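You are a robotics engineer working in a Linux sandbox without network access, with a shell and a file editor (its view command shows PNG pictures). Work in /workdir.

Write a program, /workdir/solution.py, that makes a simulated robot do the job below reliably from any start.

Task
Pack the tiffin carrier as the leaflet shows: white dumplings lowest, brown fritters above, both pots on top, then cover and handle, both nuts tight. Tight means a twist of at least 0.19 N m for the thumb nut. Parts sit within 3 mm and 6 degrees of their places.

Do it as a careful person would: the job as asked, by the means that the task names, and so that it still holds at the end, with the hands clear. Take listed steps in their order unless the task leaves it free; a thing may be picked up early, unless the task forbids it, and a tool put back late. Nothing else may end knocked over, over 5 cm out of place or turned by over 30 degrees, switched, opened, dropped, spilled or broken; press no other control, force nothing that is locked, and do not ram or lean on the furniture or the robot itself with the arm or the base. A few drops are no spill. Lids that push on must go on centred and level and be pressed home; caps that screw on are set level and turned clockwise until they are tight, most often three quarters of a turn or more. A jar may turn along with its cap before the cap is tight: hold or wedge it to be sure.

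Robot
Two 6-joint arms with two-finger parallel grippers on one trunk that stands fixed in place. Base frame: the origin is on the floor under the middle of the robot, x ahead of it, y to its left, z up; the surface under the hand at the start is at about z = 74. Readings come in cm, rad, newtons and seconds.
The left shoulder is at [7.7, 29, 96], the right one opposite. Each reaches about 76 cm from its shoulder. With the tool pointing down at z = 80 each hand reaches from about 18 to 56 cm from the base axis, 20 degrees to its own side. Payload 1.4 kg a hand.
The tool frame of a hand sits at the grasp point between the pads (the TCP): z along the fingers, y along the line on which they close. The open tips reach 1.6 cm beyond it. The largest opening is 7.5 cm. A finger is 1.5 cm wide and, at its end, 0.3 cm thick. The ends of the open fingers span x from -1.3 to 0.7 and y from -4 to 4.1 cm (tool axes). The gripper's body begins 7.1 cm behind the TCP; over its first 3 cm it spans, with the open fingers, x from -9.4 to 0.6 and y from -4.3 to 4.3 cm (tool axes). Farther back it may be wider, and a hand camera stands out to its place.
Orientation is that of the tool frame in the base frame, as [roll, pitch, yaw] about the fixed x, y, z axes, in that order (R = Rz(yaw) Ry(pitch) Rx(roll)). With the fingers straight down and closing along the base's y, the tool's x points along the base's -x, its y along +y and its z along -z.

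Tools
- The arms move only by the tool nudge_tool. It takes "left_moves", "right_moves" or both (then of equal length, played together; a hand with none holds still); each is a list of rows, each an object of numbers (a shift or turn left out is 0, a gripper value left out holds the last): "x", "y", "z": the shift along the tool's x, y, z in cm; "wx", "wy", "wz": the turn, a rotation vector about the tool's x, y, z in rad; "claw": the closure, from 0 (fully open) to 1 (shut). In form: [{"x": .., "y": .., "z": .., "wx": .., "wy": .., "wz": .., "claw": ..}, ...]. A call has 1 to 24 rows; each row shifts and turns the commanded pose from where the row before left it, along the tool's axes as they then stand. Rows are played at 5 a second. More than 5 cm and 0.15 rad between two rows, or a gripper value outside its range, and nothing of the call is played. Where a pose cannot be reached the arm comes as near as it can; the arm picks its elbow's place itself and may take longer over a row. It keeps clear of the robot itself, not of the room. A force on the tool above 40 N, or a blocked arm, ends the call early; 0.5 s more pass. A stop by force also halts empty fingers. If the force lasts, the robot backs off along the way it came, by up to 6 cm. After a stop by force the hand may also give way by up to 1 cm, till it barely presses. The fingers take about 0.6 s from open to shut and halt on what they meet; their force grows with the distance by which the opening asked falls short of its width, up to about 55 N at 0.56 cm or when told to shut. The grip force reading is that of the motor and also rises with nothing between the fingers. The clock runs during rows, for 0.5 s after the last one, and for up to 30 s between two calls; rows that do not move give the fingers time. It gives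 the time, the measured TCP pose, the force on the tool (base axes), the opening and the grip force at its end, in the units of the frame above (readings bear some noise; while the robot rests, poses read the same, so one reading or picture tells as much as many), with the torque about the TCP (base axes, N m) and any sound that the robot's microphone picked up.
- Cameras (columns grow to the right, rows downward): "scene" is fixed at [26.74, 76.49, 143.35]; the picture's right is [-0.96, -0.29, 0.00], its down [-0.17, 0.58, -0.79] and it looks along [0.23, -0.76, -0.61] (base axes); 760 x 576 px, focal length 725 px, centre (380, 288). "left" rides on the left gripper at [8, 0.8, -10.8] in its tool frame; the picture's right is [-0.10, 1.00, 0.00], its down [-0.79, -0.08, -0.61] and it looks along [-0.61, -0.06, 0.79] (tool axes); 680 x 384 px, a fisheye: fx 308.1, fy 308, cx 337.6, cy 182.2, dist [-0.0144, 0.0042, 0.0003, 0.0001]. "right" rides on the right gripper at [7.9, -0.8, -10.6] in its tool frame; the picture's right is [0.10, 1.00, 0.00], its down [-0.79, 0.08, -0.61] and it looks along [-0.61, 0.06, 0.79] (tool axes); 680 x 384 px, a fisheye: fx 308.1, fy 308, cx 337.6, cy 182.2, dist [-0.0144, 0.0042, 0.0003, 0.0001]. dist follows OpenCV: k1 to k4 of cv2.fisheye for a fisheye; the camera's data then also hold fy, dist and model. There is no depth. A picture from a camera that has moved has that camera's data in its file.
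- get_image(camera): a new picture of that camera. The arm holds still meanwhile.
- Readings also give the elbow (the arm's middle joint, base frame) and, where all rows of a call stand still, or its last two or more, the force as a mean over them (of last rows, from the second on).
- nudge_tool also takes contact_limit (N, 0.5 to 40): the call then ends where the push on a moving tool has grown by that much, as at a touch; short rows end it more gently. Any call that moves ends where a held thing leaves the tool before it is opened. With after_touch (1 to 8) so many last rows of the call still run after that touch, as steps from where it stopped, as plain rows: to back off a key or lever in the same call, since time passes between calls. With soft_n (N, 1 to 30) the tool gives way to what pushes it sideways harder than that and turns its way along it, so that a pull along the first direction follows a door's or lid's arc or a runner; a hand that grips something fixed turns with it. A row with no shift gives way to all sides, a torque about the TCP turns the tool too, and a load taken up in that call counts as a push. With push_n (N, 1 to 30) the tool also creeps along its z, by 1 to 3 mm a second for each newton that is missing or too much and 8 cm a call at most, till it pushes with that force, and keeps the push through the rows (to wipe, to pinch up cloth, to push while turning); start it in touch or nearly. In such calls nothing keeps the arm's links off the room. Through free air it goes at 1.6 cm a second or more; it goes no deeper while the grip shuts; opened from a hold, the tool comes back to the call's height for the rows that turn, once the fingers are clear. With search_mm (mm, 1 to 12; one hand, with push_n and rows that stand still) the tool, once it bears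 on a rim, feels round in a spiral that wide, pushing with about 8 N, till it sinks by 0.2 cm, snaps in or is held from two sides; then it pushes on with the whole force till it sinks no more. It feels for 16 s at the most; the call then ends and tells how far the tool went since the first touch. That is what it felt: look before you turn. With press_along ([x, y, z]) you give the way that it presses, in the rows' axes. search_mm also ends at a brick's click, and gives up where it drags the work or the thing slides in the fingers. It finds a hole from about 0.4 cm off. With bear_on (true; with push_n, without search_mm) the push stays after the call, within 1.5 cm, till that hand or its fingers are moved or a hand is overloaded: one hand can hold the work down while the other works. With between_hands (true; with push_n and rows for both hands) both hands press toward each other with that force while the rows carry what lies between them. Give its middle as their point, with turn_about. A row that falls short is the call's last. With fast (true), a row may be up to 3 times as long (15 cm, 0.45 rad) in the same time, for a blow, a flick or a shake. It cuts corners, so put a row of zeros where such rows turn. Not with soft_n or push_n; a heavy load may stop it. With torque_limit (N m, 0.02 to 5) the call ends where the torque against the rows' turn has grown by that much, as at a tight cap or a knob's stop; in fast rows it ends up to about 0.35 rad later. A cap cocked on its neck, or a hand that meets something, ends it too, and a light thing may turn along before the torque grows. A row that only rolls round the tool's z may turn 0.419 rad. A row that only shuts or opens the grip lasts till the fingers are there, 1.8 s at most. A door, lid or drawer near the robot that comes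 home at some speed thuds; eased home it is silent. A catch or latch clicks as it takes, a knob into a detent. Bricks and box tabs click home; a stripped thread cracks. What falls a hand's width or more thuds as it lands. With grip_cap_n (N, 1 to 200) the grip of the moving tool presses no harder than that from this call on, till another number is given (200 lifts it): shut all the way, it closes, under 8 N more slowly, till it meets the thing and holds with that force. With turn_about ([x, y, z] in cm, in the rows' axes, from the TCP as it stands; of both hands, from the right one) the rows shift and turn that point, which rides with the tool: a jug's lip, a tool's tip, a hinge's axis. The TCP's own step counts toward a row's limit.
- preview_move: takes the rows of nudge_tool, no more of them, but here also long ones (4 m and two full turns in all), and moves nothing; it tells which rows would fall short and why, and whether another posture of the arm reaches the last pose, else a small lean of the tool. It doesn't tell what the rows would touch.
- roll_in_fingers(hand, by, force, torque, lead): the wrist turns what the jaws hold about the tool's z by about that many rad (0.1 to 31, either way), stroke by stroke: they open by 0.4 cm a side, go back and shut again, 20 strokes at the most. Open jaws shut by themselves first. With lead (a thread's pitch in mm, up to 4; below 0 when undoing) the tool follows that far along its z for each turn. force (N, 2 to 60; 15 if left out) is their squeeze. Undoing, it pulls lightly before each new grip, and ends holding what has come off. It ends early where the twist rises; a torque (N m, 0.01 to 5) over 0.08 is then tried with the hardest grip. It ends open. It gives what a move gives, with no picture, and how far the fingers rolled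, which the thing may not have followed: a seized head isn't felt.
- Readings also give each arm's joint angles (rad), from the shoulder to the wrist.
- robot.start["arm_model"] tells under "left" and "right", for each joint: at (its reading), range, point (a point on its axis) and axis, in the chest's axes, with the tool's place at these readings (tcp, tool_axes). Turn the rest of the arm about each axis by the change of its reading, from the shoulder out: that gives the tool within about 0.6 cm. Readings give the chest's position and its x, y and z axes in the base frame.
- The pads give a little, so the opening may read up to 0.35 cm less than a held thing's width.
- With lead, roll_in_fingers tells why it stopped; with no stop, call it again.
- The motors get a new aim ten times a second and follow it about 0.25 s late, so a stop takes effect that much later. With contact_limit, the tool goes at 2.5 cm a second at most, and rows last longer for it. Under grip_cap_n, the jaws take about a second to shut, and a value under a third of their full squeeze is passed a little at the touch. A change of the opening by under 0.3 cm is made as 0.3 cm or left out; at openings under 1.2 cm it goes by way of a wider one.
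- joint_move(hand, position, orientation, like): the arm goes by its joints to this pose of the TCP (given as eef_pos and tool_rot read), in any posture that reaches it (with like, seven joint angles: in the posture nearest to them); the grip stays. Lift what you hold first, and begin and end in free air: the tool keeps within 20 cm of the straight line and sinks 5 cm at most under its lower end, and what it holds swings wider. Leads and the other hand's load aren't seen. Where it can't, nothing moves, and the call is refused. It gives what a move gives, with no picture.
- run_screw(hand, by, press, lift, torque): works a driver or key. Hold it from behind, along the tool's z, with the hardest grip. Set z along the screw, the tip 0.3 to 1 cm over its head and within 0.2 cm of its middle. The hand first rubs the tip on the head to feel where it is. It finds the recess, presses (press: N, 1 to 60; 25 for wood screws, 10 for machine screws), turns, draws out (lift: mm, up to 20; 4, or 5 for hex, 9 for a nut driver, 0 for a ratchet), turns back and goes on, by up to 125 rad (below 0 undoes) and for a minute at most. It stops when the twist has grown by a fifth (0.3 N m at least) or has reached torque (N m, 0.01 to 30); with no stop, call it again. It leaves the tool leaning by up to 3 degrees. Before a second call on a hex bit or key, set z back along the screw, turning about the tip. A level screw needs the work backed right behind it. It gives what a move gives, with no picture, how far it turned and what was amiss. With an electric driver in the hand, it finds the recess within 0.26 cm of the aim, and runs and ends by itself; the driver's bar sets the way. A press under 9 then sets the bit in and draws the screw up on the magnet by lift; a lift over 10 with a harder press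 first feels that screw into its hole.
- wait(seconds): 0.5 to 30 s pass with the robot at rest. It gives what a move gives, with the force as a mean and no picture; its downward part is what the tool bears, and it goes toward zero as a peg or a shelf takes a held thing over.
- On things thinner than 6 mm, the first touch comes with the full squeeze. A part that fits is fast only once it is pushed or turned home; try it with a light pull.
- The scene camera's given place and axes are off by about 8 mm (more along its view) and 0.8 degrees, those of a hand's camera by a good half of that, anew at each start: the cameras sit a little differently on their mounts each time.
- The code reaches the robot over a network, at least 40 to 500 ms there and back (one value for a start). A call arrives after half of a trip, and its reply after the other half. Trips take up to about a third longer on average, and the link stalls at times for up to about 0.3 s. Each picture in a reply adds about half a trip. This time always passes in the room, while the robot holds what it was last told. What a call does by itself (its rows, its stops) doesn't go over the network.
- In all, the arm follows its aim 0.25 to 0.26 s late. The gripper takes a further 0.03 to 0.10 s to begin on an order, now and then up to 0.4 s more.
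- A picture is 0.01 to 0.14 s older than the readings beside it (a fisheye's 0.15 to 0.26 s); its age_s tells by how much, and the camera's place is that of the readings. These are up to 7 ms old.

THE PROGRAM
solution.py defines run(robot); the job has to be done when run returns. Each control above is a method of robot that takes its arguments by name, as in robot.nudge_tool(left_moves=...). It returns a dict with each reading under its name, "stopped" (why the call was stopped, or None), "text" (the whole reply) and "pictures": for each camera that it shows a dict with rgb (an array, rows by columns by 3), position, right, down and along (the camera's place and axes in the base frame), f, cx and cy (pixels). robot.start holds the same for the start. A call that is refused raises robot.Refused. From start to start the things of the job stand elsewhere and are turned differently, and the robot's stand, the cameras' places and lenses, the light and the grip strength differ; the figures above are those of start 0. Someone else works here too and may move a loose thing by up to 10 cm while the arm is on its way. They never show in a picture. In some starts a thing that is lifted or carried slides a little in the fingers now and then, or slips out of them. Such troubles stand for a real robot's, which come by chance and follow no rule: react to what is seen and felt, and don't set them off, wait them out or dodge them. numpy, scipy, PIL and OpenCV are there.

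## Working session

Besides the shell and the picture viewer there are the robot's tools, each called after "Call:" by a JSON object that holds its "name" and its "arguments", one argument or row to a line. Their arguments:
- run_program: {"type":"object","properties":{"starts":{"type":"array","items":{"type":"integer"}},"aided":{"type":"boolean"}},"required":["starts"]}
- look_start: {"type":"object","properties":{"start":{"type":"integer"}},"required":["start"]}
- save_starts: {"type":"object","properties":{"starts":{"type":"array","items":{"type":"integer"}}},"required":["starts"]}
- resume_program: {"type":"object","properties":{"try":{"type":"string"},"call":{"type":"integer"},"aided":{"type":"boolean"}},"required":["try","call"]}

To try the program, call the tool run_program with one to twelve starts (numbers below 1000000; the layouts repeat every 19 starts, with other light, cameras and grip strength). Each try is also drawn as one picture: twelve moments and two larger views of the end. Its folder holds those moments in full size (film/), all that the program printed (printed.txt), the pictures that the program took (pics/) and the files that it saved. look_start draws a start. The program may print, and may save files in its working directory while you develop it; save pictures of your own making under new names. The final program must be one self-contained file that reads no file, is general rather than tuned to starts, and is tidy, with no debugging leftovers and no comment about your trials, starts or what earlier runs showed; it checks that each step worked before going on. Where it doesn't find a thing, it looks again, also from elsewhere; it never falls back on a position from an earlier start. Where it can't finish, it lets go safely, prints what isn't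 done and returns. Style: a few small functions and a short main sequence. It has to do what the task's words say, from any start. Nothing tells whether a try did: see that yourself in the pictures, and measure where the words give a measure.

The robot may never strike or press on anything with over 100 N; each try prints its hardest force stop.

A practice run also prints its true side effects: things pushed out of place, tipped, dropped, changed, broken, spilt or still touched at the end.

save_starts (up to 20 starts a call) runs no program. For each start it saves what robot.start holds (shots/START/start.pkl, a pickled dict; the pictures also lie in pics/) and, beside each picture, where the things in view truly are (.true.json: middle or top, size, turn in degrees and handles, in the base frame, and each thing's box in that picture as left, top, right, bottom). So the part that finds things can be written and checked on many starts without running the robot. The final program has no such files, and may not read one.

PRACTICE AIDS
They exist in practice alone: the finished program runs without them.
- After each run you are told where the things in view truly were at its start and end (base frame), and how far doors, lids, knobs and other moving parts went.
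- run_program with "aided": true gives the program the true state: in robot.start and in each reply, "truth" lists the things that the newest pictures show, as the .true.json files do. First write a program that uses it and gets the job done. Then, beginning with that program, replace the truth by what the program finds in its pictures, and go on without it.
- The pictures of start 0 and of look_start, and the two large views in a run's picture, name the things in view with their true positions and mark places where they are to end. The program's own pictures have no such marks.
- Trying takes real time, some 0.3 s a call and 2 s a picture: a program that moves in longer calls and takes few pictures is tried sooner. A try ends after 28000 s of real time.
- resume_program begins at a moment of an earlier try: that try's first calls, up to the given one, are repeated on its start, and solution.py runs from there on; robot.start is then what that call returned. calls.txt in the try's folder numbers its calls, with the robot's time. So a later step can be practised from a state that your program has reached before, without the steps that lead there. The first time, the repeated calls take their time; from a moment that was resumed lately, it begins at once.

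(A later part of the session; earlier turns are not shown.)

```bash
cd /workdir; wc -l src/*.py; cat src/a_geometry.py src/b_edges.py
```

```text
  248 src/a_geometry.py
  197 src/b_edges.py
  116 src/c_calib.py
  144 src/d_arm.py
  265 src/e_plan.py
  176 src/f_find.py
  394 src/g_act.py
  187 src/h_pack.py
  145 src/i_nuts.py
   65 src/m_main.py
   71 src/z_exp.py
 2008 total
"""Packs the three-tier tiffin carrier. Lengths are in cm, in the robot's base frame."""
from collections import Counter
from contextlib import suppress
from functools import reduce
from itertools import product

import cv2
import numpy as np
from scipy.spatial import cKDTree
from scipy.spatial.transform import Rotation

UP = np.array([0.0, 0.0, 1.0])
ROD = 8.4       # from the carrier's middle to each rod


# ---------------------------------------------------------------- geometry

def rot(v):
    return cv2.Rodrigues(np.asarray(v, float))[0]


def rotvec(R):
    return Rotation.from_matrix(R).as_rotvec()


def norm(v):
    return np.linalg.norm(v, axis=-1)


def unit(v):
    return np.asarray(v, float) / (norm(v)[..., None] + 1e-12)


def pose(p=(0, 0, 0), R=np.eye(3)):
    T = np.eye(4)
    T[:3, :3], T[:3, 3] = R, p
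    return T


def inv(T):
    return pose(-T[:3, :3].T @ T[:3, 3], T[:3, :3].T)


def apply(T, p):
    return np.asarray(p, float) @ T[:3, :3].T + T[:3, 3]


def step(x):
    """The pose that a shift and a rotation vector stand for."""
    return pose(x[:3], rot(x[3:]))


def twist(T):
    return np.r_[T[:3, 3], rotvec(T[:3, :3])]


def moved(T, shift):
    return pose(shift) @ T


def squared_up(M):
    u, _, vt = np.linalg.svd(M)
    return u @ vt


def yawed(degrees):
    return rot(UP * np.radians(degrees))


def toward(degrees):
    return yawed(degrees)[:, 0]


def bearing(v):
    return np.degrees(np.arctan2(v[1], v[0]))


def wrap(degrees, period=360):
    return (degrees + period / 2) % period - period / 2


def tilt(T):
    return np.degrees(np.arccos(np.clip(T[2, 2], -1, 1)))


def aim(heading, lean, roll=0.0):
    """Tool axes: the fingers lean from straight down toward a heading and are then rolled."""
    return yawed(heading) @ rot([0, -np.radians(lean), 0]) @ np.diag([-1.0, 1, -1]) @ yawed(roll)


class Chain:
    """An arm's kinematics, with the errors that lie between its motors and its hand."""

    JOINTS = [0, 1, 3, 4, 5, 6]
    FLEX = np.radians([0.04, 0.04, 0.04, 0.4, 0.4, 0.4])    # per N m
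    PLAY = np.radians(0.1)
    STIFFNESS = np.array([80, 80, 80, 10, 10, 10.0])        # of the motors, N m per rad
    STRETCHED = np.radians(30)                              # the least bend of the elbow
    TIP = np.array([0.03, 0.05, -0.2])                      # the pads' middle in the tool frame

    def __init__(self, start, side):
        model = start["arm_model"][side]
        chest = pose(start["chest position"], squared_up(np.array(start["chest axes"]).T))
        self.at = np.array(model["at"])[self.JOINTS]
        self.limits = np.array(model["range"])[self.JOINTS]
        self.points = apply(chest, np.array(model["point"])[self.JOINTS])
        self.axes = unit(np.array(model["axis"])[self.JOINTS] @ chest[:3, :3].T)
        self.home = chest @ pose(model["tcp"], squared_up(np.array(model["tool_axes"]).T))
        self.base = self.points[0]
        self.camera = inv(read_pose(start, side)) @ camera_pose(start["pictures"][side])
        self.errors = np.zeros(15)      # joint offsets, shift of the base, camera mount
        self.level = np.eye(4)          # sets the arm's own frame upright on the table
        self.white = np.full(3, 200.0)  # the colour of paper in its camera
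        self.mass, self.centre = 0.0, np.zeros(3)   # of the load: kg, and its place in the tool frame

    def links(self, q):
        """The tool's pose, and a point on each joint's axis and its direction."""
        R, t, points, axes = np.eye(3), np.zeros(3), [], []
        for p, a, angle in zip(self.points, self.axes, q - self.at):
            points.append(R @ p + t)
            axes.append(R @ a)
            R = R @ rot(a * angle)
            t = points[-1] - R @ p
        return pose(t, R) @ self.home, np.array(points), np.array(axes)

    def fk(self, q):
        return self.links(q)[0]

    def ik(self, T, q=None):
        """The motor angles at which the tool reads T, or None."""
        if q is None:
            swing = np.radians(bearing(T[:3, 3] - self.base)) * self.axes[0][2]
            q = np.array([swing, 0.7, 1.2, 0.5, 1.57, 0.0])
        weight = np.array([1, 1, 1, 20, 20, 20.0])
        for _ in range(30):
            now, points, axes = self.links(q)
            miss = weight * np.r_[T[:3, 3] - now[:3, 3], rotvec(T[:3, :3] @ now[:3, :3].T)]
            if np.abs(miss).max() < 0.003:
                return q
            J = np.c_[np.cross(axes, now[:3, 3] - points), axes].T * weight[:, None]
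            change = np.linalg.solve(J.T @ J + 0.05 * np.eye(6), J.T @ miss)
            q = np.clip(q + change / max(1, np.abs(change).max() / 0.5), *self.limits.T)
        return None

    @staticmethod
    def torque(links, mass, place, last=5):
        """The torque of a weight on each joint."""
        return -0.0981 * mass * (np.cross(place - links[1], UP) * links[2]).sum(1) * (np.arange(6) <= last)

    def sag(self, q):
        """How far the arm's weight and its load bend each joint beyond its motor."""
        T, points, _ = links = self.links(q)
        weights = [(1.2, points[1:3].mean(0), 1), (1.0, points[2:4].mean(0), 2), (0.5, points[4], 3),
                   (0.9, apply(T, [-4, 0, -12])), (self.mass, apply(T, self.centre))]
        torque = sum(self.torque(links, *weight) for weight in weights)
        return self.FLEX * torque + self.PLAY * np.tanh(torque / 0.02)

    def droop(self, q, mass=None):
        """How far the load, or another mass in its place, turns each motor from its command."""
        links = self.links(q)
        return self.torque(links, self.mass if mass is None else mass, apply(links[0], self.centre)) / self.STIFFNESS

    def flange(self, bent):
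        return self.level @ moved(self.fk(bent + self.errors[:6]), self.errors[6:9])

    def hand(self, bent):
        """The true pose of the grasp point at these link angles."""
        return self.flange(bent) @ pose(Chain.TIP)

    def eye(self, bent):
        """The true pose of the hand's camera, and how it follows the joints and the errors."""
        T, points, axes = self.links(bent + self.errors[:6])
        T = T @ self.camera @ step(self.errors[9:])
        R = T[:3, :3]
        joints = np.c_[np.cross(axes, T[:3, 3] - points) @ R, axes @ R].T
        return self.level @ moved(T, self.errors[6:9]), np.c_[joints, np.r_[R.T, np.zeros((3, 3))], np.eye(6)]

    def motors(self, T, near=None):
        """The motor angles that bring the true grasp point to T, or None."""
        q = self.ik(moved(inv(self.level) @ T @ pose(-Chain.TIP), -self.errors[6:9]),
                    None if near is None else near + self.errors[:6])
        if q is None:
            return None
        q = q - self.errors[:6]
        q = q - self.sag(q)
        return q if q[2] > self.STRETCHED and np.all((q > self.limits[:, 0]) & (q < self.limits[:, 1])) else None


def read_pose(reply, side):
    return pose(reply[side + "_eef_pos"], Rotation.from_euler("xyz", reply[side + "_tool_rot"]).as_matrix())


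def camera_pose(picture):
    return pose(picture["position"], squared_up(np.array([picture[k] for k in ("right", "down", "along")]).T))


class View:
    """A picture of a hand's fisheye camera, and where it was taken from."""

    def __init__(self, picture, chain, bent, opening):
        self.rgb, self.chain, self.bent, self.opening = picture["rgb"], chain, bent, opening
        self.f, self.centre, self.k = picture["f"], np.array([picture["cx"], picture["cy"]]), picture["dist"]
        self.slack = np.zeros(6)
        self.update()
        self.mask = self.clear()
        lab = cv2.cvtColor(cv2.GaussianBlur(self.rgb.astype(np.float32) / 255, (0, 0), 0.6), cv2.COLOR_RGB2Lab)
        self.tones = np.dstack([lab[..., 0], 1.5 * cv2.GaussianBlur(lab[..., 1:], (0, 0), 0.6)])

    def update(self):
        self.T, self.jacobian = self.chain.eye(self.bent + self.slack)
        self.hand = self.chain.hand(self.bent + self.slack)

    def bend(self, angle):
        k, s = self.k, angle * angle
        return angle * (1 + s * (k[0] + s * (k[1] + s * (k[2] + s * k[3]))))

    def lens(self, p):
        r = np.hypot(p[..., 0], p[..., 1]) + 1e-9
        return self.centre + p[..., :2] * (self.f * self.bend(np.arctan2(r, p[..., 2])) / r)[..., None]

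    def pixel(self, p):
        return self.lens(apply(inv(self.T), p))

    def ray(self, pixel):
        d = (np.asarray(pixel, float) - self.centre) / self.f
        r = norm(d) + 1e-9
        angle = r
        for _ in range(4):
            angle = angle + r - self.bend(angle)
        d = np.concatenate([d * (np.sin(angle) / r)[..., None], np.cos(angle)[..., None]], -1)
        return d @ self.T[:3, :3].T

    def on_level(self, pixel, z):
        d = self.ray(pixel)
        return self.T[:3, 3] + d * ((z - self.T[2, 3]) / d[..., 2])[..., None]

    def clear(self):
        """Mask of the pixels that show the room, not the hand."""
        mask = np.zeros(self.rgb.shape[:2], np.uint8)
        cv2.circle(mask, tuple(self.centre.round().astype(int)), int(1.07 * self.f), 1, -1)
        y = self.opening / 2
        solids = [[(0.7, s * (y - 0.1), 1.7), (0.7, s * (y + 0.4), 1.7), (-0.6, s * (y - 0.1), 1.7),
                   (0.7, s * (y + 2.3), -3.6), (0.7, s * (y + 2.3), -8), (-8, s * (y - 0.1), -8)] for s in (1, -1)]
        solids.append([(x, y, z) for x in (0.7, -2) for y in (-4.6, 0, 4.6) for z in (-4.8, -12)])
        for solid in solids:
            corners = self.pixel(apply(self.hand, solid))
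            cv2.fillConvexPoly(mask, cv2.convexHull(corners.round().astype(np.int32)), 0)
        return mask


# ---------------------------------------------------------------- outlines of the things
# An outline has one row a point: place, tangent, and the sign of its edge (0: either way).

def ring(r, z, at=(0, 0), n=48, arc=(0, 360), sign=0):
    a = np.radians(arc[0] + (np.arange(n) + 0.5) / n * (arc[1] - arc[0]))
    out = np.c_[np.cos(a), np.sin(a), 0 * a]
    return np.c_[[*at, z] + r * out, np.cross(UP, out), np.full(n, sign)]


def stroke(a, b, n=4, sign=0):
    a, b = np.array(a, float), np.array(b, float)
    return np.c_[a + (np.arange(n)[:, None] + 0.5) / n * (b - a), np.tile(unit(b - a), (n, 1)), np.full(n, sign)]


def facing(outline, eye, slope=0.0):
    """The part of a level outline whose outer side, rising inward by a slope, is turned to the eye."""
    normal = np.cross(outline[:, 3:6], UP) + slope * UP
    return outline[(normal * unit(eye - outline[:, :3])).sum(1) > 0.05]


def flanks(a, b, r, eye, n=4, sign=0):
    """The two edges of a round bar."""
    lines = np.r_[stroke(a, b, n, sign), stroke(b, a, n, sign)]
    sight = np.cross(lines[:, 3:6], eye - lines[:, :3])
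    slant = np.minimum(r / norm(sight), 1)[:, None]
    lines[:, :3] += r * (np.sqrt(1 - slant ** 2) * unit(sight) + slant * unit(np.cross(sight, lines[:, 3:6])))
    return lines


def both(outline):
    """An outline, and the same turned half round."""
    return np.r_[outline, outline * [-1, -1, 1, -1, -1, 1, 1]]


def in_sight(points, eye, r, low, high, hollow=False):
    """Which points a cylinder round the z axis does not hide; one may look into a hollow one from above."""
    d = eye - points
    a, b, c = (d[:, :2] ** 2).sum(1), (points[:, :2] * d[:, :2]).sum(1), (points[:, :2] ** 2).sum(1) - r * r
    root = np.sqrt(np.maximum(b * b - a * c, 0))
    t = np.clip(np.array([-b - root, -b + root]) / a, 0, 1)
    z = (points[:, 2] + t * d[:, 2])[int(hollow):]
    return (t[0] == t[1]) | (z.max(0) < low) | (z.min(0) > high)


def past(outline, eye, *cylinder):
    return outline[in_sight(outline[:, :3], eye, *cylinder)]


def lugs(z, half=1.1, end=9.52, corner=1.0):
    x = end - corner
    return both(np.r_[stroke([7.2, -half, z], [x, -half, z]), stroke([x, half, z], [7.2, half, z]),
                      ring(corner, z, (x, corner - half), 4, (-90, 0)), ring(corner, z, (x, half - corner), 4, (0, 90)),
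                      stroke([end, -0.4, z], [end, 0.4, z], 2)])


def eyelets(top, low, eye):
    return np.r_[lugs(top), facing(lugs(low), eye), both(ring(0.38, top, (ROD, 0), 12))]


def clipped(outline):
    """A disc's edge without the stretches where its lugs join it."""
    return outline[abs(outline[:, 1]) > 1.5]


def tier_outline(eye):
    return np.r_[ring(6.76, 4.55, n=72), facing(ring(7.08, 4.36, n=72), eye, 1), facing(ring(7, 0.05, n=72), eye),
                 flanks([0, 0, 0.4], [0, 0, 4.2], 6.99, eye, 6), past(eyelets(3.72, 3.33, eye), eye, 7.05, 0, 4.55)]


def rods_outline(eye, low=1.0):
    return np.concatenate([flanks([x, 0, low], [x, 0, 16.7], 0.27, eye, int(34 - 2 * low)) for x in (ROD, -ROD)])


def carrier_outline(eye):
    return np.r_[clipped(ring(7.06, 0.6, n=72)), lugs(0.6, 1.27, 9.52, 0.8), rods_outline(eye)]


def cover_outline(eye):
    return np.r_[clipped(ring(7, 0.56, n=72)), facing(clipped(ring(7.03, 0.08, n=72)), eye), eyelets(0.4, 0, eye),
                 ring(1.035, 2.35, n=16), facing(ring(1.035, 1.28, n=16), eye), flanks([0, 0, 1.4], [0, 0, 2.2], 1.05, eye, 2)]


def handle_outline(eye):
    def feet(z):
        corners = [(6.8, 1.15), (6.8, 1.6), (3.6, 1.6), (3.6, -1.6), (6.8, -1.6), (6.8, -1.15)]
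        return both(np.concatenate([stroke([*a, z], [*b, z], n) for a, b, n in zip(corners, corners[1:], (2, 5, 6, 5, 2))]))
    bow = [(4.57, 0.6), (4.38, 2.1), (4.19, 3.6), (3.93, 4.46), (3.1, 4.74)]
    bows = [flanks([s * a, 0, b], [s * c, 0, d], 0.38, eye, 3) for (a, b), (c, d) in zip(bow, bow[1:]) for s in (1, -1)]
    end = ring(0.74, 2.6 * np.sign(eye[0]), (4.77, 0), 12)[:, [2, 1, 0, 5, 4, 3, 6]]
    return np.concatenate([eyelets(0.46, 0, eye), feet(0.41), facing(feet(0), eye), *bows, end,
                           flanks([-2.6, 0, 4.77], [2.6, 0, 4.77], 0.775, eye, 10)])


def drum(r, low, high, eye, n=32):
    ends = [ring(r, z, n=n) if open_to_view else facing(ring(r, z, n=n), eye)
            for z, open_to_view in ((high, eye[2] > high), (low, eye[2] < low))]
    return np.concatenate(ends + [flanks([0, 0, low], [0, 0, high], r, eye, 2)])


def pot_outline(eye):
    return np.r_[drum(2.44, 2.7, 3.57, eye), facing(ring(2.35, 0.1, n=16), eye), flanks([0, 0, 0.2], [0, 0, 2.4], 2.35, eye)]


def nut_outline(eye):
    hole = ring(0.27, 1.61 if eye[2] > 0 else 0, n=8)
    return np.r_[drum(1.29, 0.46, 1.6, eye), past(np.r_[drum(0.72, 0, 0.44, eye, 16), hole], eye, 1.29, 0.46, 1.6)]


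def ball_outline(eye):
    sight = eye - [0, 0, 1.65]
    slant = 1.77 / norm(sight)
    R = Rotation.align_vectors([sight], [UP])[0].as_matrix()
    o = ring(1.77 * np.sqrt(1 - slant ** 2), 1.77 * slant, n=40)
    return np.c_[o[:, :3] @ R.T + [0, 0, 1.65], o[:, 3:6] @ R.T, o[:, 6]]


# ---------------------------------------------------------------- fitting outlines to edges

def sample(image, pixel):
    flat = pixel.reshape(-1, pixel.shape[-2], 2).astype(np.float32)
    return cv2.remap(image, flat, None, cv2.INTER_LINEAR).reshape(pixel.shape[:-1] + image.shape[2:])


def edges(view, points, tangents, signs, reach):
    """For points of an outline: pixel, normal, offset of the best edge along it, and its strength.

    A sign of +1 asks for an edge that is brighter on the outline's left side, seen from the camera."""
    at = view.pixel(points)
    along = unit(view.pixel(points + 0.01 * tangents) - at)
    normal = np.c_[along[:, 1], -along[:, 0]]
    steps = np.arange(-reach - 1, reach + 1.01, 0.5)
    line = at[:, None] + steps[:, None] * normal[:, None]
    profile = sum(sample(view.tones, line + k * along[:, None]) for k in (-1, 0, 1)) / 3
    slope = profile[:, 2:] - profile[:, :-2]
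    power = np.where(signs[:, None] == 0, norm(slope), np.maximum(0, slope[..., 0] * signs[:, None]))
    middle, offsets = power[:, 1:-1], steps[2:-2]
    peaks = (middle >= power[:, :-2]) & (middle >= power[:, 2:])
    best = (peaks * np.sqrt(middle) * np.exp(-(offsets / reach) ** 2)).argmax(1)
    a, b, c = (power[np.arange(len(at)), best + k] for k in (0, 1, 2))
    offset = offsets[best] + 0.5 * np.clip((a - c) / (2 * (a - 2 * b + c) - 1e-6), -0.5, 0.5)
    return at, normal, offset, b * peaks[np.arange(len(at)), best]


def trace(shape, T, view, reach):
    """Offsets of the edges near an outline at T, their strengths, and how they follow the pose."""
    o = shape(apply(inv(T), view.T[:3, 3]))
    points = apply(T, o[:, :3])
    at, normal, offset, strength = edges(view, points, o[:, 3:6] @ T[:3, :3].T, o[:, 6], reach)
    slope = np.stack([((view.pixel(points + 1e-3 * e) - at) * normal).sum(1) / 1e-3 for e in T[:3, :3].T], 1)
    shown = sample(view.mask, at[None])[0] == 1
    return offset[shown], strength[shown], np.c_[slope, np.cross(o[:, :3], slope)][shown]


def fit(shape, guess, views, spread, reaches=(8, 5, 3, 2, 2), start=np.zeros(6)):
    """The pose that lays an outline on the views' edges, and the share of it that finds one.

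    The spread tells how far it may lie from the guess: along its axes in cm, then about them in degrees."""
    spread = np.r_[spread[:3], np.radians(spread[3:])]
    T, prior = guess @ step(start * spread), spread ** -2.0
    for reach in reaches:
        offset, strength, J = map(np.concatenate, zip(*(trace(shape, T, view, reach) for view in views)))
        x, away = np.zeros(6), twist(inv(guess) @ T)
        for _ in range(6):
            weight = np.clip(strength / 4 - 0.3, 0, 1) / (1 + ((offset - J @ x) / (0.3 * reach)) ** 2) * 4 / reach ** 2
            x = np.linalg.solve(J.T @ (J * weight[:, None]) + np.diag(prior), J.T @ (weight * offset) - prior * away)
        T = T @ step(x)
    return T, ((abs(offset - J @ x) < 1) & (strength > 2.5)).sum() / max(len(offset), 20)


def search(shape, guess, views, spread, enough=0.75, tries=16):
    """The best of fits from several starts."""
    found = []
    for start in np.r_[np.zeros((1, 6)), np.random.default_rng(0).normal(size=(tries - 1, 6))]:
        found.append(fit(shape, guess, views, spread, (12, 8, 5, 3, 2, 2), start))
        if found[-1][1] > enough:
            break
    return max(found, key=lambda f: f[1])


def support(shape, T, views):
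    """How clear the edges along an outline are."""
    offset, strength, _ = map(np.concatenate, zip(*(trace(shape, T, view, 2) for view in views)))
    return ((abs(offset) < 1) * np.minimum(strength / 8, 1)).sum() / max(len(offset), 20)


def by_lugs(shape, T, views, span):
    """Turns a round part by up to so many degrees, to where its lugs fit best."""
    def ends(eye):
        o = shape(eye)
        return o[norm(o[:, :2]) > 7.3]

    turns = {a: fit(ends, T @ pose(R=yawed(a)), views, [0.04, 0.04, 0.04, 0.2, 0.2, 1], (5, 3, 2))[0]
             for a in range(-span, span + 1, 2)}
    turn = max(turns, key=lambda a: support(ends, turns[a], views) - 0.05 * abs(a) / span)
    return fit(shape, turns[turn], views, [0.1, 0.1, 0.1, 1, 1, 1], (3, 2, 2))
```

```bash
cd /workdir; cat src/c_calib.py src/d_arm.py
```

```text
# ---------------------------------------------------------------- calibration on the leaflet

class Landmarks:
    """Points of the leaflet's print. They tell where a hand's camera truly is."""

    SLACK = np.radians([0.06, 0.04, 0.04, 0.08, 0.12, 0.12])
    ERRORS = np.r_[np.radians([0.3, 0.5, 0.7, 3, 2, 3]), [1.2] * 3, [0.8] * 3, np.radians([0.6] * 3)]
    CELL = 0.12

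    def __init__(self):
        slope = np.array([0.5, 0, 0.866])       # the leaflet leans back, somewhere behind the carrier
        self.sheet = pose([69, 24, 74] - 3 * slope, np.c_[[0, -1, 0], slope, np.cross([0, -1, 0], slope)])
        self.sift = cv2.SIFT_create(contrastThreshold=0.02)
        self.flat, self.looks, self.points = np.zeros((0, 2)), np.zeros((0, 128), np.float32), np.zeros((0, 3))
        self.seen = []      # view, indices of points, pixels

    def features(self, view):
        """Places on the sheet, pixels and descriptors, from the picture as seen square on."""
        u, v = np.meshgrid(np.arange(0, 68, self.CELL), np.arange(0, 38, self.CELL))
        pixel = view.pixel(apply(self.sheet, np.stack([u, v, 0 * u], -1))).astype(np.float32)
        image = cv2.remap(cv2.cvtColor(view.rgb, cv2.COLOR_RGB2GRAY), pixel, None, cv2.INTER_CUBIC)
        clear = cv2.remap(view.clear(), pixel, None, cv2.INTER_NEAREST)
        keys = list({k.pt: k for k in self.sift.detect(image, cv2.erode(clear, np.ones((7, 7))))
                     if k.size < 14}.values())
        for k in keys:
            k.angle = 0
        keys, looks = self.sift.compute(image, keys)
        flat = (np.array([k.pt for k in keys]).reshape(-1, 2) - 0.25) * self.CELL
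        return flat, view.pixel(apply(self.sheet, np.c_[flat, 0 * flat[:, 0]])), looks

    def distances(self, looks):
        squares = (looks ** 2).sum(1)[:, None] + (self.looks ** 2).sum(1) - 2 * looks @ self.looks.T
        return np.sqrt(np.maximum(squares, 0))

    def link(self, view, flat, pixel, looks):
        """Ties a view's features to those of the views before it."""
        new = np.ones(len(flat), bool)
        if self.seen:
            far = self.distances(looks)
            best = far.argmin(1)
            rival = np.where(norm(self.flat[best][:, None] - self.flat) < 0.4, 1e4, far).min(1)
            good = np.flatnonzero((far.min(1) < np.minimum(230, 0.8 * rival))
                                  & (far.argmin(0)[best] == np.arange(len(flat))))
            H, kept = cv2.findHomography(flat[good], self.flat[best[good]], cv2.RANSAC, 0.25) \
                if len(good) >= 12 else (None, None)
            if H is None or kept.sum() < 12:
                return
            good = good[kept.ravel() > 0]
            self.seen.append((view, best[good], pixel[good]))
            flat, new[good] = cv2.perspectiveTransform(flat[None], H)[0], False
        if len(self.flat) < 2500:
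            self.seen.append((view, len(self.flat) + np.arange(new.sum()), pixel[new]))
            self.flat, self.looks = np.r_[self.flat, flat[new]], np.r_[self.looks, looks[new]]

    def learn(self, views):
        found = [(v, *self.features(v)) for v in views]
        for view, flat, pixel, looks in sorted(found, key=lambda f: -len(f[1])):
            if len(flat) >= 20:
                self.link(view, flat, pixel, looks)
        if len(self.seen) < len(views):
            raise Trouble("the leaflet was not seen well enough")
        keep = np.bincount(np.concatenate([i for _, i, _ in self.seen])) >= 3
        self.seen = [(v, (np.cumsum(keep) - 1)[i[keep[i]]], p[keep[i]]) for v, i, p in self.seen]
        self.looks, self.flat = self.looks[keep], self.flat[keep]
        self.points = apply(self.sheet, np.c_[self.flat, 0 * self.flat[:, 0]])

    @staticmethod
    def misses(view, points, pixel, reach):
        """Weighted pixel errors, and how they follow the camera's pose and the points."""
        local = apply(inv(view.T), points)
        at = view.lens(local)
        D = np.stack([(view.lens(local + 1e-4 * e) - at) / 1e-4 for e in np.eye(3)], -1)
        weight = 1 / np.sqrt(1 + (norm(pixel - at) / reach) ** 2)[:, None] / 0.5
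        D = D * weight[..., None]
        return (pixel - at) * weight, np.concatenate([-D, np.cross(D, local[:, None])], -1), D @ view.T[:3, :3].T

    def adjust(self, views, reaches):
        """Bundle adjustment of the arms' errors, each view's slack and the points."""
        chains = list({id(v.chain): v.chain for v in views}.values())
        first = 15 * len(chains)
        prior = np.r_[np.tile(self.ERRORS, len(chains)), np.tile(self.SLACK, len(views))] ** -2.0
        for reach in reaches:
            x = np.concatenate([c.errors for c in chains] + [v.slack for v in views])
            A, a = np.diag(prior), -prior * x
            B = np.zeros((len(x), len(self.points), 3))
            C, c = np.tile(np.eye(3) * 2e-4 * reach, (len(self.points), 1, 1)), np.zeros((len(self.points), 3))
            for view, i, pixel in self.seen:
                miss, by_pose, by_point = self.misses(view, self.points[i], pixel, reach)
                J = by_pose @ np.c_[view.jacobian, view.jacobian[:, :6]]
                own = np.r_[15 * chains.index(view.chain) + np.arange(15),
                            first + 6 * views.index(view) + np.arange(6)]
                A[np.ix_(own, own)] += np.einsum("nij,nik->jk", J, J)
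                a[own] += np.einsum("nij,ni->j", J, miss)
                B[np.ix_(own, i)] += np.einsum("nij,nik->jnk", J, by_point)
                C[i] += np.einsum("nij,nik->njk", by_point, by_point)
                c[i] += np.einsum("nij,ni->nj", by_point, miss)
            C = np.linalg.inv(C)
            BC = np.einsum("apk,pkl->apl", B, C).reshape(len(x), -1)
            change = np.linalg.solve(A - BC @ B.reshape(len(x), -1).T, a - BC @ c.ravel())
            self.points += np.einsum("pkl,pl->pk", C, c - np.einsum("apk,a->pk", B, change))
            x += change
            for k, chain in enumerate(chains):
                chain.errors = x[15 * k:15 * k + 15]
            for k, view in enumerate(views):
                view.slack = x[first + 6 * k:first + 6 * k + 6]
                view.update()

    def paper(self, chain):
        """The colour of the leaflet's paper in an arm's camera."""
        tones = [sample(view.rgb, pixel[None] + [0, 5])[0] for view, _, pixel in self.seen
                 if view.chain is chain and len(pixel) > 30]
        if not tones:
            raise Trouble("the leaflet was not seen well enough")
        return np.float32(np.median([np.median(t[t.sum(1) >= np.percentile(t.sum(1), 70)], 0) for t in tones], 0))


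# ---------------------------------------------------------------- moving an arm

class Trouble(Exception):
    """A step did not work; it may be tried again."""


def between(A, B, share):
    return A @ step(twist(inv(A) @ B) * share)


class Arm:
    """An arm that is moved by the true pose of its grasp point."""

    def __init__(self, robot, side):
        self.robot, self.side, self.chain = robot, side, Chain(robot.start, side)
        self.swing = self.chain.at[0]
        self.take(robot.start)
        self.aimed, self.balks = self.q, []     # its command, and places where it fell short

    def take(self, reply):
        angles = np.array(reply[self.side + "_joint angles"])[Chain.JOINTS]
        q = self.chain.ik(read_pose(reply, self.side), angles)
        self.q = angles if q is None else q
        self.swing = np.clip(self.swing, self.q[0] - Chain.PLAY, self.q[0] + Chain.PLAY)
        self.width, self.reply = reply[self.side + "_gripper_width"], reply

    @property
    def bent(self):
        return np.r_[self.swing, (self.q + self.chain.sag(self.q))[1:]]

    @property
    def T(self):
        return self.chain.hand(self.bent)

    @property
    def lag(self):
        """How far the motors trail their command, by friction or by what the hand touches."""
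        return self.aimed + self.chain.droop(self.q) - self.q

    def heading(self, p):
        return bearing(p - self.chain.base)

    def at(self, p, lean, turn=0, roll=0):
        return pose(p, aim(self.heading(p) + turn, lean, roll))

    def motors(self, T, near=None):
        """The motor angles for a pose, which is drawn in if it lies just beyond the arm's reach."""
        for back in (0, 0.4, 0.8, 1.4, 2, 3, 4.5):
            q = self.chain.motors(moved(T, -back * toward(self.heading(T[:3, 3]))), near)
            if q is not None:
                return q
        raise Trouble(f"the {self.side} arm does not reach {T[:3, 3].round(1)}")

    def send(self, rows, **options):
        reply = self.robot.nudge_tool(**{self.side + "_moves": rows}, **options)
        self.take(reply)
        if reply["stopped"]:
            self.aimed = self.q
            raise Trouble(reply["stopped"])
        if "out of reach" in reply["text"]:
            self.aimed = self.q - self.chain.droop(self.q)
            self.balks.append(self.T[:3, 3])
            self.anchor()
            raise Trouble(f"the {self.side} arm fell short")

    def play(self, angles, pace, **options):
        """Commands motor angles one after the other, with straight rows between them."""
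        command, rows = self.chain.fk(self.aimed), []
        for A, B in zip([self.aimed] + angles, angles):
            A, B = self.chain.fk(A), self.chain.fk(B)
            way = twist(inv(A) @ B)
            n = int(max(norm(way[:3]) / pace, norm(way[3:]) / 0.14)) + 1
            for k in range(1, n + 1):
                row = twist(inv(command) @ between(A, B, k / n))
                row = np.r_[row[:3].round(2), row[3:].round(4)]
                command = command @ step(row)
                rows.append(dict(zip(("x", "y", "z", "wx", "wy", "wz"), row.tolist())))
        self.aimed = angles[-1]
        for k in range(0, len(rows), 24):
            self.send(rows[k:k + 24], **options)

    def go(self, T, pace=4.5):
        """Swings to a pose by the joints, eased in and out."""
        q = self.motors(T)
        fine = np.linspace(self.aimed, q - self.chain.droop(q), 13)
        poses = [self.chain.fk(q) for q in fine]
        steps = np.array([twist(inv(A) @ B) for A, B in zip(poses, poses[1:])])
        way = np.r_[0, np.cumsum(np.maximum(norm(steps[:, :3]) / pace, norm(steps[:, 3:]) / 0.135) + 1e-6)]
        shares = np.linspace(0, 1, int(1.35 * way[-1]) + 4)[1:]
        shares = way[-1] * (0.4 * shares + 0.3 * (1 - np.cos(np.pi * shares)))
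        self.play(list(np.array([np.interp(shares, way, q) for q in fine.T]).T), 4.8)

    def anchor(self):
        """Gives the command once more as a whole pose, since rows only add to it and their errors pile up."""
        T = self.chain.fk(self.aimed)
        with suppress(self.robot.Refused):
            self.take(self.robot.joint_move(hand=self.side, position=T[:3, 3].tolist(),
                                            orientation=Rotation.from_matrix(T[:3, :3]).as_euler("xyz").tolist(),
                                            like=np.insert(self.aimed, 2, 0).tolist()))

    def line(self, *stops, lag=0, pace=1.5, **options):
        """Moves through poses in straight lines, with the command ahead by a lag."""
        offset = self.q - self.bent + self.chain.sag(self.bent)
        angles = [self.motors(T, self.q) + offset for T in stops]
        self.play([q - self.chain.droop(q) + lag for q in angles], pace, **options)

    def settle(self, T, within=0.08, tries=5, play=0.15):
        """Works off what friction leaves between the hand and T; the height may be off by some play."""
        for _ in range(tries):
            goal = moved(T, UP * np.clip(self.T[2, 3] - T[2, 3], -play, play))
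            miss = twist(inv(self.T) @ goal)
            if max(norm(miss[:3]), 8 * norm(miss[3:])) < within:
                break
            self.line(goal, lag=np.clip(self.lag, -0.025, 0.025))

    def bear(self, mass, centre=np.zeros(3)):
        """Takes up a load, or gives it off, where the hand is."""
        change, self.chain.mass, self.chain.centre = abs(mass - self.chain.mass), mass, centre
        if change > 0.03:
            self.play([self.q - self.chain.droop(self.q)], 0.8)

    def push(self, force):
        """The lag with which the hand presses straight down on its load."""
        return self.chain.droop(self.q, force / 9.81)

    def open(self, width):
        self.send([{"claw": float(np.clip(1 - width / 7.5, 0, 1))}])

    def shut(self, force):
        self.send([{"claw": 1.0}], grip_cap_n=force)

    def rest(self):
        for _ in range(4):
            before = self.q
            self.take(self.robot.wait(seconds=0.5))
            if abs(self.q - before).max() < 0.002:
                break

    def look(self):
        self.rest()
        picture = self.robot.get_image(camera=self.side)["pictures"][self.side]
        return View(picture, self.chain, self.bent, self.width)
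```

```bash
cd /workdir; cat src/e_plan.py
```

```text
# ---------------------------------------------------------------- the things and how to hold them

TABLE, TRAY, BOARD = 74.0, 74.8, 75.2   # heights of their tops
CELL = 0.25
GRID = np.float32(np.dstack(np.meshgrid(np.arange(16, 86, CELL), np.arange(-72, 52, CELL), indexing="ij")))
TIPS, LUG = 17.1, 15.83                 # heights over the carrier's foot: the rods' tips, the handle's lugs
TURNS = np.array([pose(R=yawed(a)) for a in range(0, 360, 5)])
LEANS = range(12, 53, 4)
CORNER = np.array([0.6, 0, 1.6])        # the lowest corner of a leaning finger, in the tool frame


def round_grip(low, lean):
    """A grip across an upright cylinder, with the fingers down to a height."""
    return pose([max(lean - 30, 0) / 100, 0, low], aim(0, lean)) @ pose(-CORNER)


def round_grips(low, leans=LEANS):
    return TURNS[:, None] @ np.array([round_grip(low, lean) for lean in leans])


def nut_grips():
    """Grips across the nut's disc, from all round it."""
    return TURNS[:, None] @ np.array([pose(1.03 * UP, aim(0, lean)) @ pose([-0.2, 0, -1]) for lean in range(-176, 181, 4)])


def wall_grips():
    return TURNS[:, None] @ np.array([pose([6.88, 0, 2.5 + max(lean - 44, 0) / 22], aim(side, lean)) @ pose(-CORNER)
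                                      for side in (-90, 90) for lean in range(24, 69, 4)])


def bar_grips():
    def grip(heading, lean, side):
        z = aim(heading, lean)[:, 2]
        y = side * unit(np.cross(z, [1, 0, 0]))
        return pose([0, 0, 4.77], np.c_[np.cross(y, z), y, z]) @ pose([0.6, 0, -0.3])
    return np.array([[grip(a, lean, side) for side in (-1, 1) for lean in LEANS] for a in range(0, 360, 5)])


class Kind:
    """What all things of one sort have in common."""

    def __init__(self, name, count, outline, size, leans=(), mass=0, grips=None, width=0, force=200, under=None, spot=None):
        self.name, self.count, self.outline = name, count, outline
        self.radius, self.height = size
        self.leans = leans          # how far it may be found tilted
        self.mass, self.grips, self.width, self.force = mass, grips, width, force
        self.under, self.lugged = under, under is not None      # the height of its lugs' underside
        self.soft = outline is ball_outline
        self.spot = spot            # seen from above: height, and bounds of log(red/green) and log(green/blue)
        eyes = [[0, 1, 99.0]] + [60 * toward(a) + [0, 0, 5] for a in (0, 90, 180, 270)]
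        cloud = np.concatenate([outline(np.array(eye))[:, :3] for eye in eyes])
        self.cloud = cloud[np.unique((cloud / 0.35).round(), axis=0, return_index=True)[1]]


CARRIER = Kind("carrier", 1, carrier_outline, (7, 0.6), under=0)
FOUR = Kind("four-well tier", 2, tier_outline, (7, 4.55), (10,), 0.2, wall_grips(), 0.2, under=3.33)
TWO = Kind("two-well tier", 1, tier_outline, (7, 4.55), (10,), 0.2, wall_grips(), 0.2, under=3.33)
COVER = Kind("cover", 1, cover_outline, (7, 0.6), (10,), 0.1, round_grips(1.35, range(12, 65, 4)), 2.1, under=0)
HANDLE = Kind("handle", 1, handle_outline, (3, 5.5), (), 0.08, bar_grips(), 1.45, under=0)
DUMPLING = Kind("dumpling", 4, ball_outline, (1.75, 3.3), (), 0.02, round_grips(0.85), 3.4, 3,
                spot=(1.3, (-0.02, 0.03), (0.08, 0.14)))
FRITTER = Kind("fritter", 4, ball_outline, (1.75, 3.3), (), 0.02, round_grips(0.85), 3.4, 3,
               spot=(1.3, (0.36, 0.38), (0.6, 0.75)))
POT = Kind("pot", 2, pot_outline, (2.4, 3.6), (28, 90), 0.05, round_grips(2.4, range(0, 85, 4)), 4.85, 30,
           spot=(3.2, (0.5, -0.15), (1.5, 0.2)))
NUT = Kind("nut", 2, nut_outline, (1.3, 1.6), (45, 90, 180), 0.02, nut_grips(), 2.55,
           spot=(0.7, (0.04, 0.42), (0.36, 1.8)))


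WELLS = {FOUR: np.array([(x, y, 0.35) for x in (-2.47, 2.47) for y in (-2.47, 2.47)]),
         TWO: np.array([(-3.35, 0, 0.35), (3.35, 0, 0.35)])}
RINGS = {FOUR: 2.15, TWO: 2.75}     # the radius of their wells


class Thing:
    """A thing of the job. It lies loose, or it rides on a holder: an arm, the carrier or a tier."""

    def __init__(self, kind, T):
        self.kind = kind
        self.put(T)

    def put(self, T, holder=None):
        self.holder, self.local = holder, inv(holder.T) @ T if holder else T

    @property
    def T(self):
        return self.holder.T @ self.local if self.holder else self.local

    @property
    def middle(self):
        return apply(self.T, self.kind.height / 2 * UP)

    @property
    def cloud(self):
        return apply(self.T, self.kind.cloud)


class Scene:
    """The two arms and the things of the job."""

    def __init__(self, robot):
        self.arms = self.left, self.right = Arm(robot, "left"), Arm(robot, "right")
        self.things, self.carrier, self.leaflet = [], None, np.zeros((0, 3))
        self.floor = np.full(GRID.shape[:2], BOARD)
        self.aside = 0      # how far aside of their usual places the hands look about
        self.troubles = Trouble, robot.Refused

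    def other(self, arm):
        return self.left if arm is self.right else self.right

    def on(self, holder, *kinds):
        return [t for t in self.things if t.holder is holder and (t.kind in kinds or not kinds)]

    def held(self, arm):
        return next(iter(self.on(arm)), None)

    def stack(self):
        """The carrier and the parts on its rods, from below."""
        return [self.carrier] + sorted(self.on(self.carrier, FOUR, TWO, COVER, HANDLE), key=lambda t: t.T[2, 3])

    def missing(self, kind):
        return kind.count - sum(t.kind is kind for t in self.things)

    def obstacles(self, but=None):
        return np.concatenate([self.leaflet] + [t.cloud for t in self.things if t is not but])

    def ground(self, points):
        cells = np.clip((points[..., :2] - GRID[0, 0]) / CELL + 0.5, 0, np.array(self.floor.shape) - 1).astype(int)
        return self.floor[cells[..., 0], cells[..., 1]]


# ---------------------------------------------------------------- choosing grips

HAND = np.array([(x, y, z) for x in np.linspace(-9.4, 0.6, 5) for y in (-4.5, 0, 4.5) for z in range(-22, -6, 3)]
                + [(x * (2.8 - z), y, z) for x in (0, -0.65) for y in (-2, 2) for z in (-4, -1.5, 1.5)]
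                + [(8.5 + x, y, -11.5 + z) for x in (-1.3, 1.3) for y in (-1.8, 1.8) for z in (-1.3, 1.3)])


def strain(arm, T):
    """The cost of tool poses: it grows toward the arm's limits and is infinite beyond them."""
    chain, camera = arm.chain, T @ [8, 0, -11, 1]
    stand = np.maximum(23 - camera[..., 0], 0) / 3 * (camera[..., 2] < 95)
    balked = sum(3.0 * (norm(T[..., :3, 3] - place) < 7) for place in arm.balks)
    T = inv(chain.level) @ T
    z = T[..., :3, 2]
    wrist = (T @ [-4.4, 0, -16.5, 1])[..., :3] - chain.base - chain.errors[6:9]
    out = unit(wrist * [1, 1, 0])
    side = np.cross(UP, out)
    ahead = unit(np.cross(z, side))
    down = np.cross(side, ahead)
    fourth = wrist - 7.37 * down - 2.0 * out - 4.1 * UP
    span = norm(fourth)
    forearm = np.arctan2(fourth[..., 2], (fourth * out).sum(-1)) - np.arccos(np.clip((span - 62 / span) / 50.4, 0, 1))
    pitch = np.degrees(forearm - np.arctan2(down[..., 2], (down * out).sum(-1))) - 13.7
    roll = np.degrees(np.arccos(np.clip(-(T[..., :3, 0] * ahead).sum(-1), -1, 1)))
    yaw = np.degrees(np.arcsin(np.clip((z * side).sum(-1), -1, 1)))
    loads = np.array([np.maximum(span - 42, 0) / 8.7, np.maximum(30 - span, 0) / 12,
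                      pitch / 82, yaw / 68, roll / 110, stand]) ** 4
    return np.where(loads.max(0) < 1, loads.sum(0) + balked, np.inf)


def hand_room(arm, T, points, opening=None):
    """The least distance of points from the hand at T; without an opening the fingers don't count."""
    local = np.float32((points - T[..., None, :3, 3]) @ T[..., :3, :3])
    x, y, z = local[..., 0], abs(local[..., 1]), local[..., 2]
    lens = apply(arm.chain.camera @ step(arm.chain.errors[9:]), [0, 0, -1])
    room = np.minimum(reduce(np.maximum, [x - 0.6, -9.4 - x, y - 4.5, z + 7.1, -22 - z]), norm(local - lens) - 1.9)
    if opening is not None:
        thick = np.interp(z, [-7.1, -3.4, -0.9, 1.6], [2.4, 1.75, 0.7, 0.3])
        room = np.minimum(room, reduce(np.maximum, [z - 1.6, -7.1 - z, x - 0.6, 0.84 * (0.646 * z - 1.81 - x),
                                                    opening / 2 - y, y - opening / 2 - thick]))
    return room.min(-1, initial=9)


def clearance(scene, T, opening):
    """How far the hand at T stays above the table, the boards and the tray."""
    fingers = [(x, opening / 2 + y, z) for y in (-0.6, 0.4) for z in (1.6, 0.3, -1.2) for x in (0.6, 0.646 * z - 1.81)]
    camera = ring(1.75, 1.9, (8.6, -11.5), 12)[:, [0, 2, 1]]
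    half = np.r_[fingers, camera, [(-9.4, 4.5, -7.1), (0.6, 4.5, -7.1)]]
    points = np.r_[half, half * [1, -1, 1]] @ np.swapaxes(T[..., :3, :3], -1, -2) + T[..., None, :3, 3]
    return (points[..., 2] - scene.ground(points)).min(-1)


def reach_costs(scene, arm, hands, opening, rises=(0, 4)):
    """The cost of poses for a hand that comes and leaves from above; it may stay a little high of them."""
    cost = sum(strain(arm, pose(UP * rise) @ hands) for rise in rises) / len(rises)
    within = np.isfinite(cost)
    lack = np.maximum(0.2 - clearance(scene, hands[within], opening), 0)
    cost[within] += np.where(lack < 0.55, 2 * lack, np.inf)
    return cost


def hand_costs(scene, arm, part, T, grips, opening, rises=(0, 4)):
    """The cost of grips on a part at T, with the other things round it."""
    hands, obstacles = T @ grips, scene.obstacles(part)
    cost = reach_costs(scene, arm, hands, opening, rises) + 1 + grips[..., 2, 2]
    near, own = obstacles[norm(obstacles - T[:3, 3]) < 27], apply(T, part.kind.cloud)
    within = np.argwhere(np.isfinite(cost))
    for k in range(0, len(within), 40):
        k = tuple(within[k:k + 40].T)
        room = np.min([hand_room(arm, pose(UP * rise) @ hands[k], near, opening) for rise in rises]
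                      + [hand_room(arm, hands[k], own)], 0)
        cost[k] += np.where(room > 0.05, 0.25 / np.maximum(room, 0.05), np.inf)
    if part.kind in WELLS:
        cost[abs(grips[..., 1, 3]) < 2.8] = np.inf      # not at the lugs
    return cost


def gape(part):
    """How far the fingers open to take a thing."""
    kind = part.kind
    return kind.width + (2.4 if kind.lugged else 0.9 if isinstance(part.holder, Thing) else 1.6)


def alike(kind, cost):
    """For each grip, the least cost among the grips that are the same on this thing."""
    if not kind.lugged:
        return np.broadcast_to(cost.min(0), cost.shape)
    twin = np.roll(cost, 36, 0)
    return np.minimum(cost, np.roll(twin, len(LEANS), 1) if kind is HANDLE else twin)


def best(cost):
    return np.unravel_index(cost.argmin(), cost.shape)


def hover(hand):
    """Where a hand stands to look at a thing before it takes it."""
    return moved(hand @ pose([0, 0, -2]), 4 * UP)


def meeting(scene, kind, give, take):
    """The cost, both hands' grips, and the place in the air for passing a tier from the left to the right."""
    grips = kind.grips.reshape(-1, 4, 4)
    give, take = give.ravel(), take.ravel()
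    lefts, rights = (np.argsort(cost)[:min(120, np.isfinite(cost).sum())] for cost in (give, take))
    if not len(lefts) or not len(rights):
        return [np.inf]
    away = {(x, y, 83): norm(scene.carrier.T[:2, 3] - (x, y)) for x in (30, 34, 38, 42) for y in (-16, -8, 0, 8, 16)}
    places = np.array([pose(spot) @ turn for spot in away if away[spot] > 22 for turn in TURNS[::2]])
    hands = [places @ grips[k, None] for k in (lefts, rights)]
    left, right = (np.float32(strain(arm, T) + np.where((T @ [0, 0, -20, 1])[..., 1] * side > 8, 0, np.inf))
                   for arm, T, side in zip(scene.arms, hands, (1, -1)))
    least = np.array([(one + right).min(1) for one in left]) + give[lefts, None] + take[rights]
    for j, H in enumerate(grips[rights]):
        room = hand_room(scene.left, grips[lefts], np.r_[apply(H, HAND), apply(hover(H), HAND)], 2)
        least[:, j] += np.where(room > 4, 2 / np.maximum(room - 3, 1), np.inf)
    i, j = best(least)
    return least[i, j], grips[lefts[i]], grips[rights[j]], places[(left[i] + right[j]).argmin()]


def free_spots(scene, part):
    """Flat and free places on the boards and the tray that both arms reach well, or one of them."""
    lugged, floor, square = part.kind.lugged, scene.floor, np.ones((29, 29))
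    flat = ((cv2.erode(floor, square) == cv2.dilate(floor, square)) & (floor > (TRAY if lugged else TABLE)))[::4, ::4]
    spots = np.dstack([GRID, floor])[::4, ::4][flat]
    spots = spots[cKDTree(scene.obstacles(part)[:, :2]).query(spots[:, :2])[0] > (8.2 if lugged else 6.5)]
    chosen = []
    for arms, count in (scene.arms, 6), ([scene.left], 9), ([scene.right], 12):
        for spot in sorted(spots, key=lambda p: max(abs(norm((p - arm.chain.base)[:2]) - 42) for arm in arms)):
            if len(chosen) < count and all(norm(spot - other) > 5 for other in chosen):
                chosen.append(spot)
    return chosen
```

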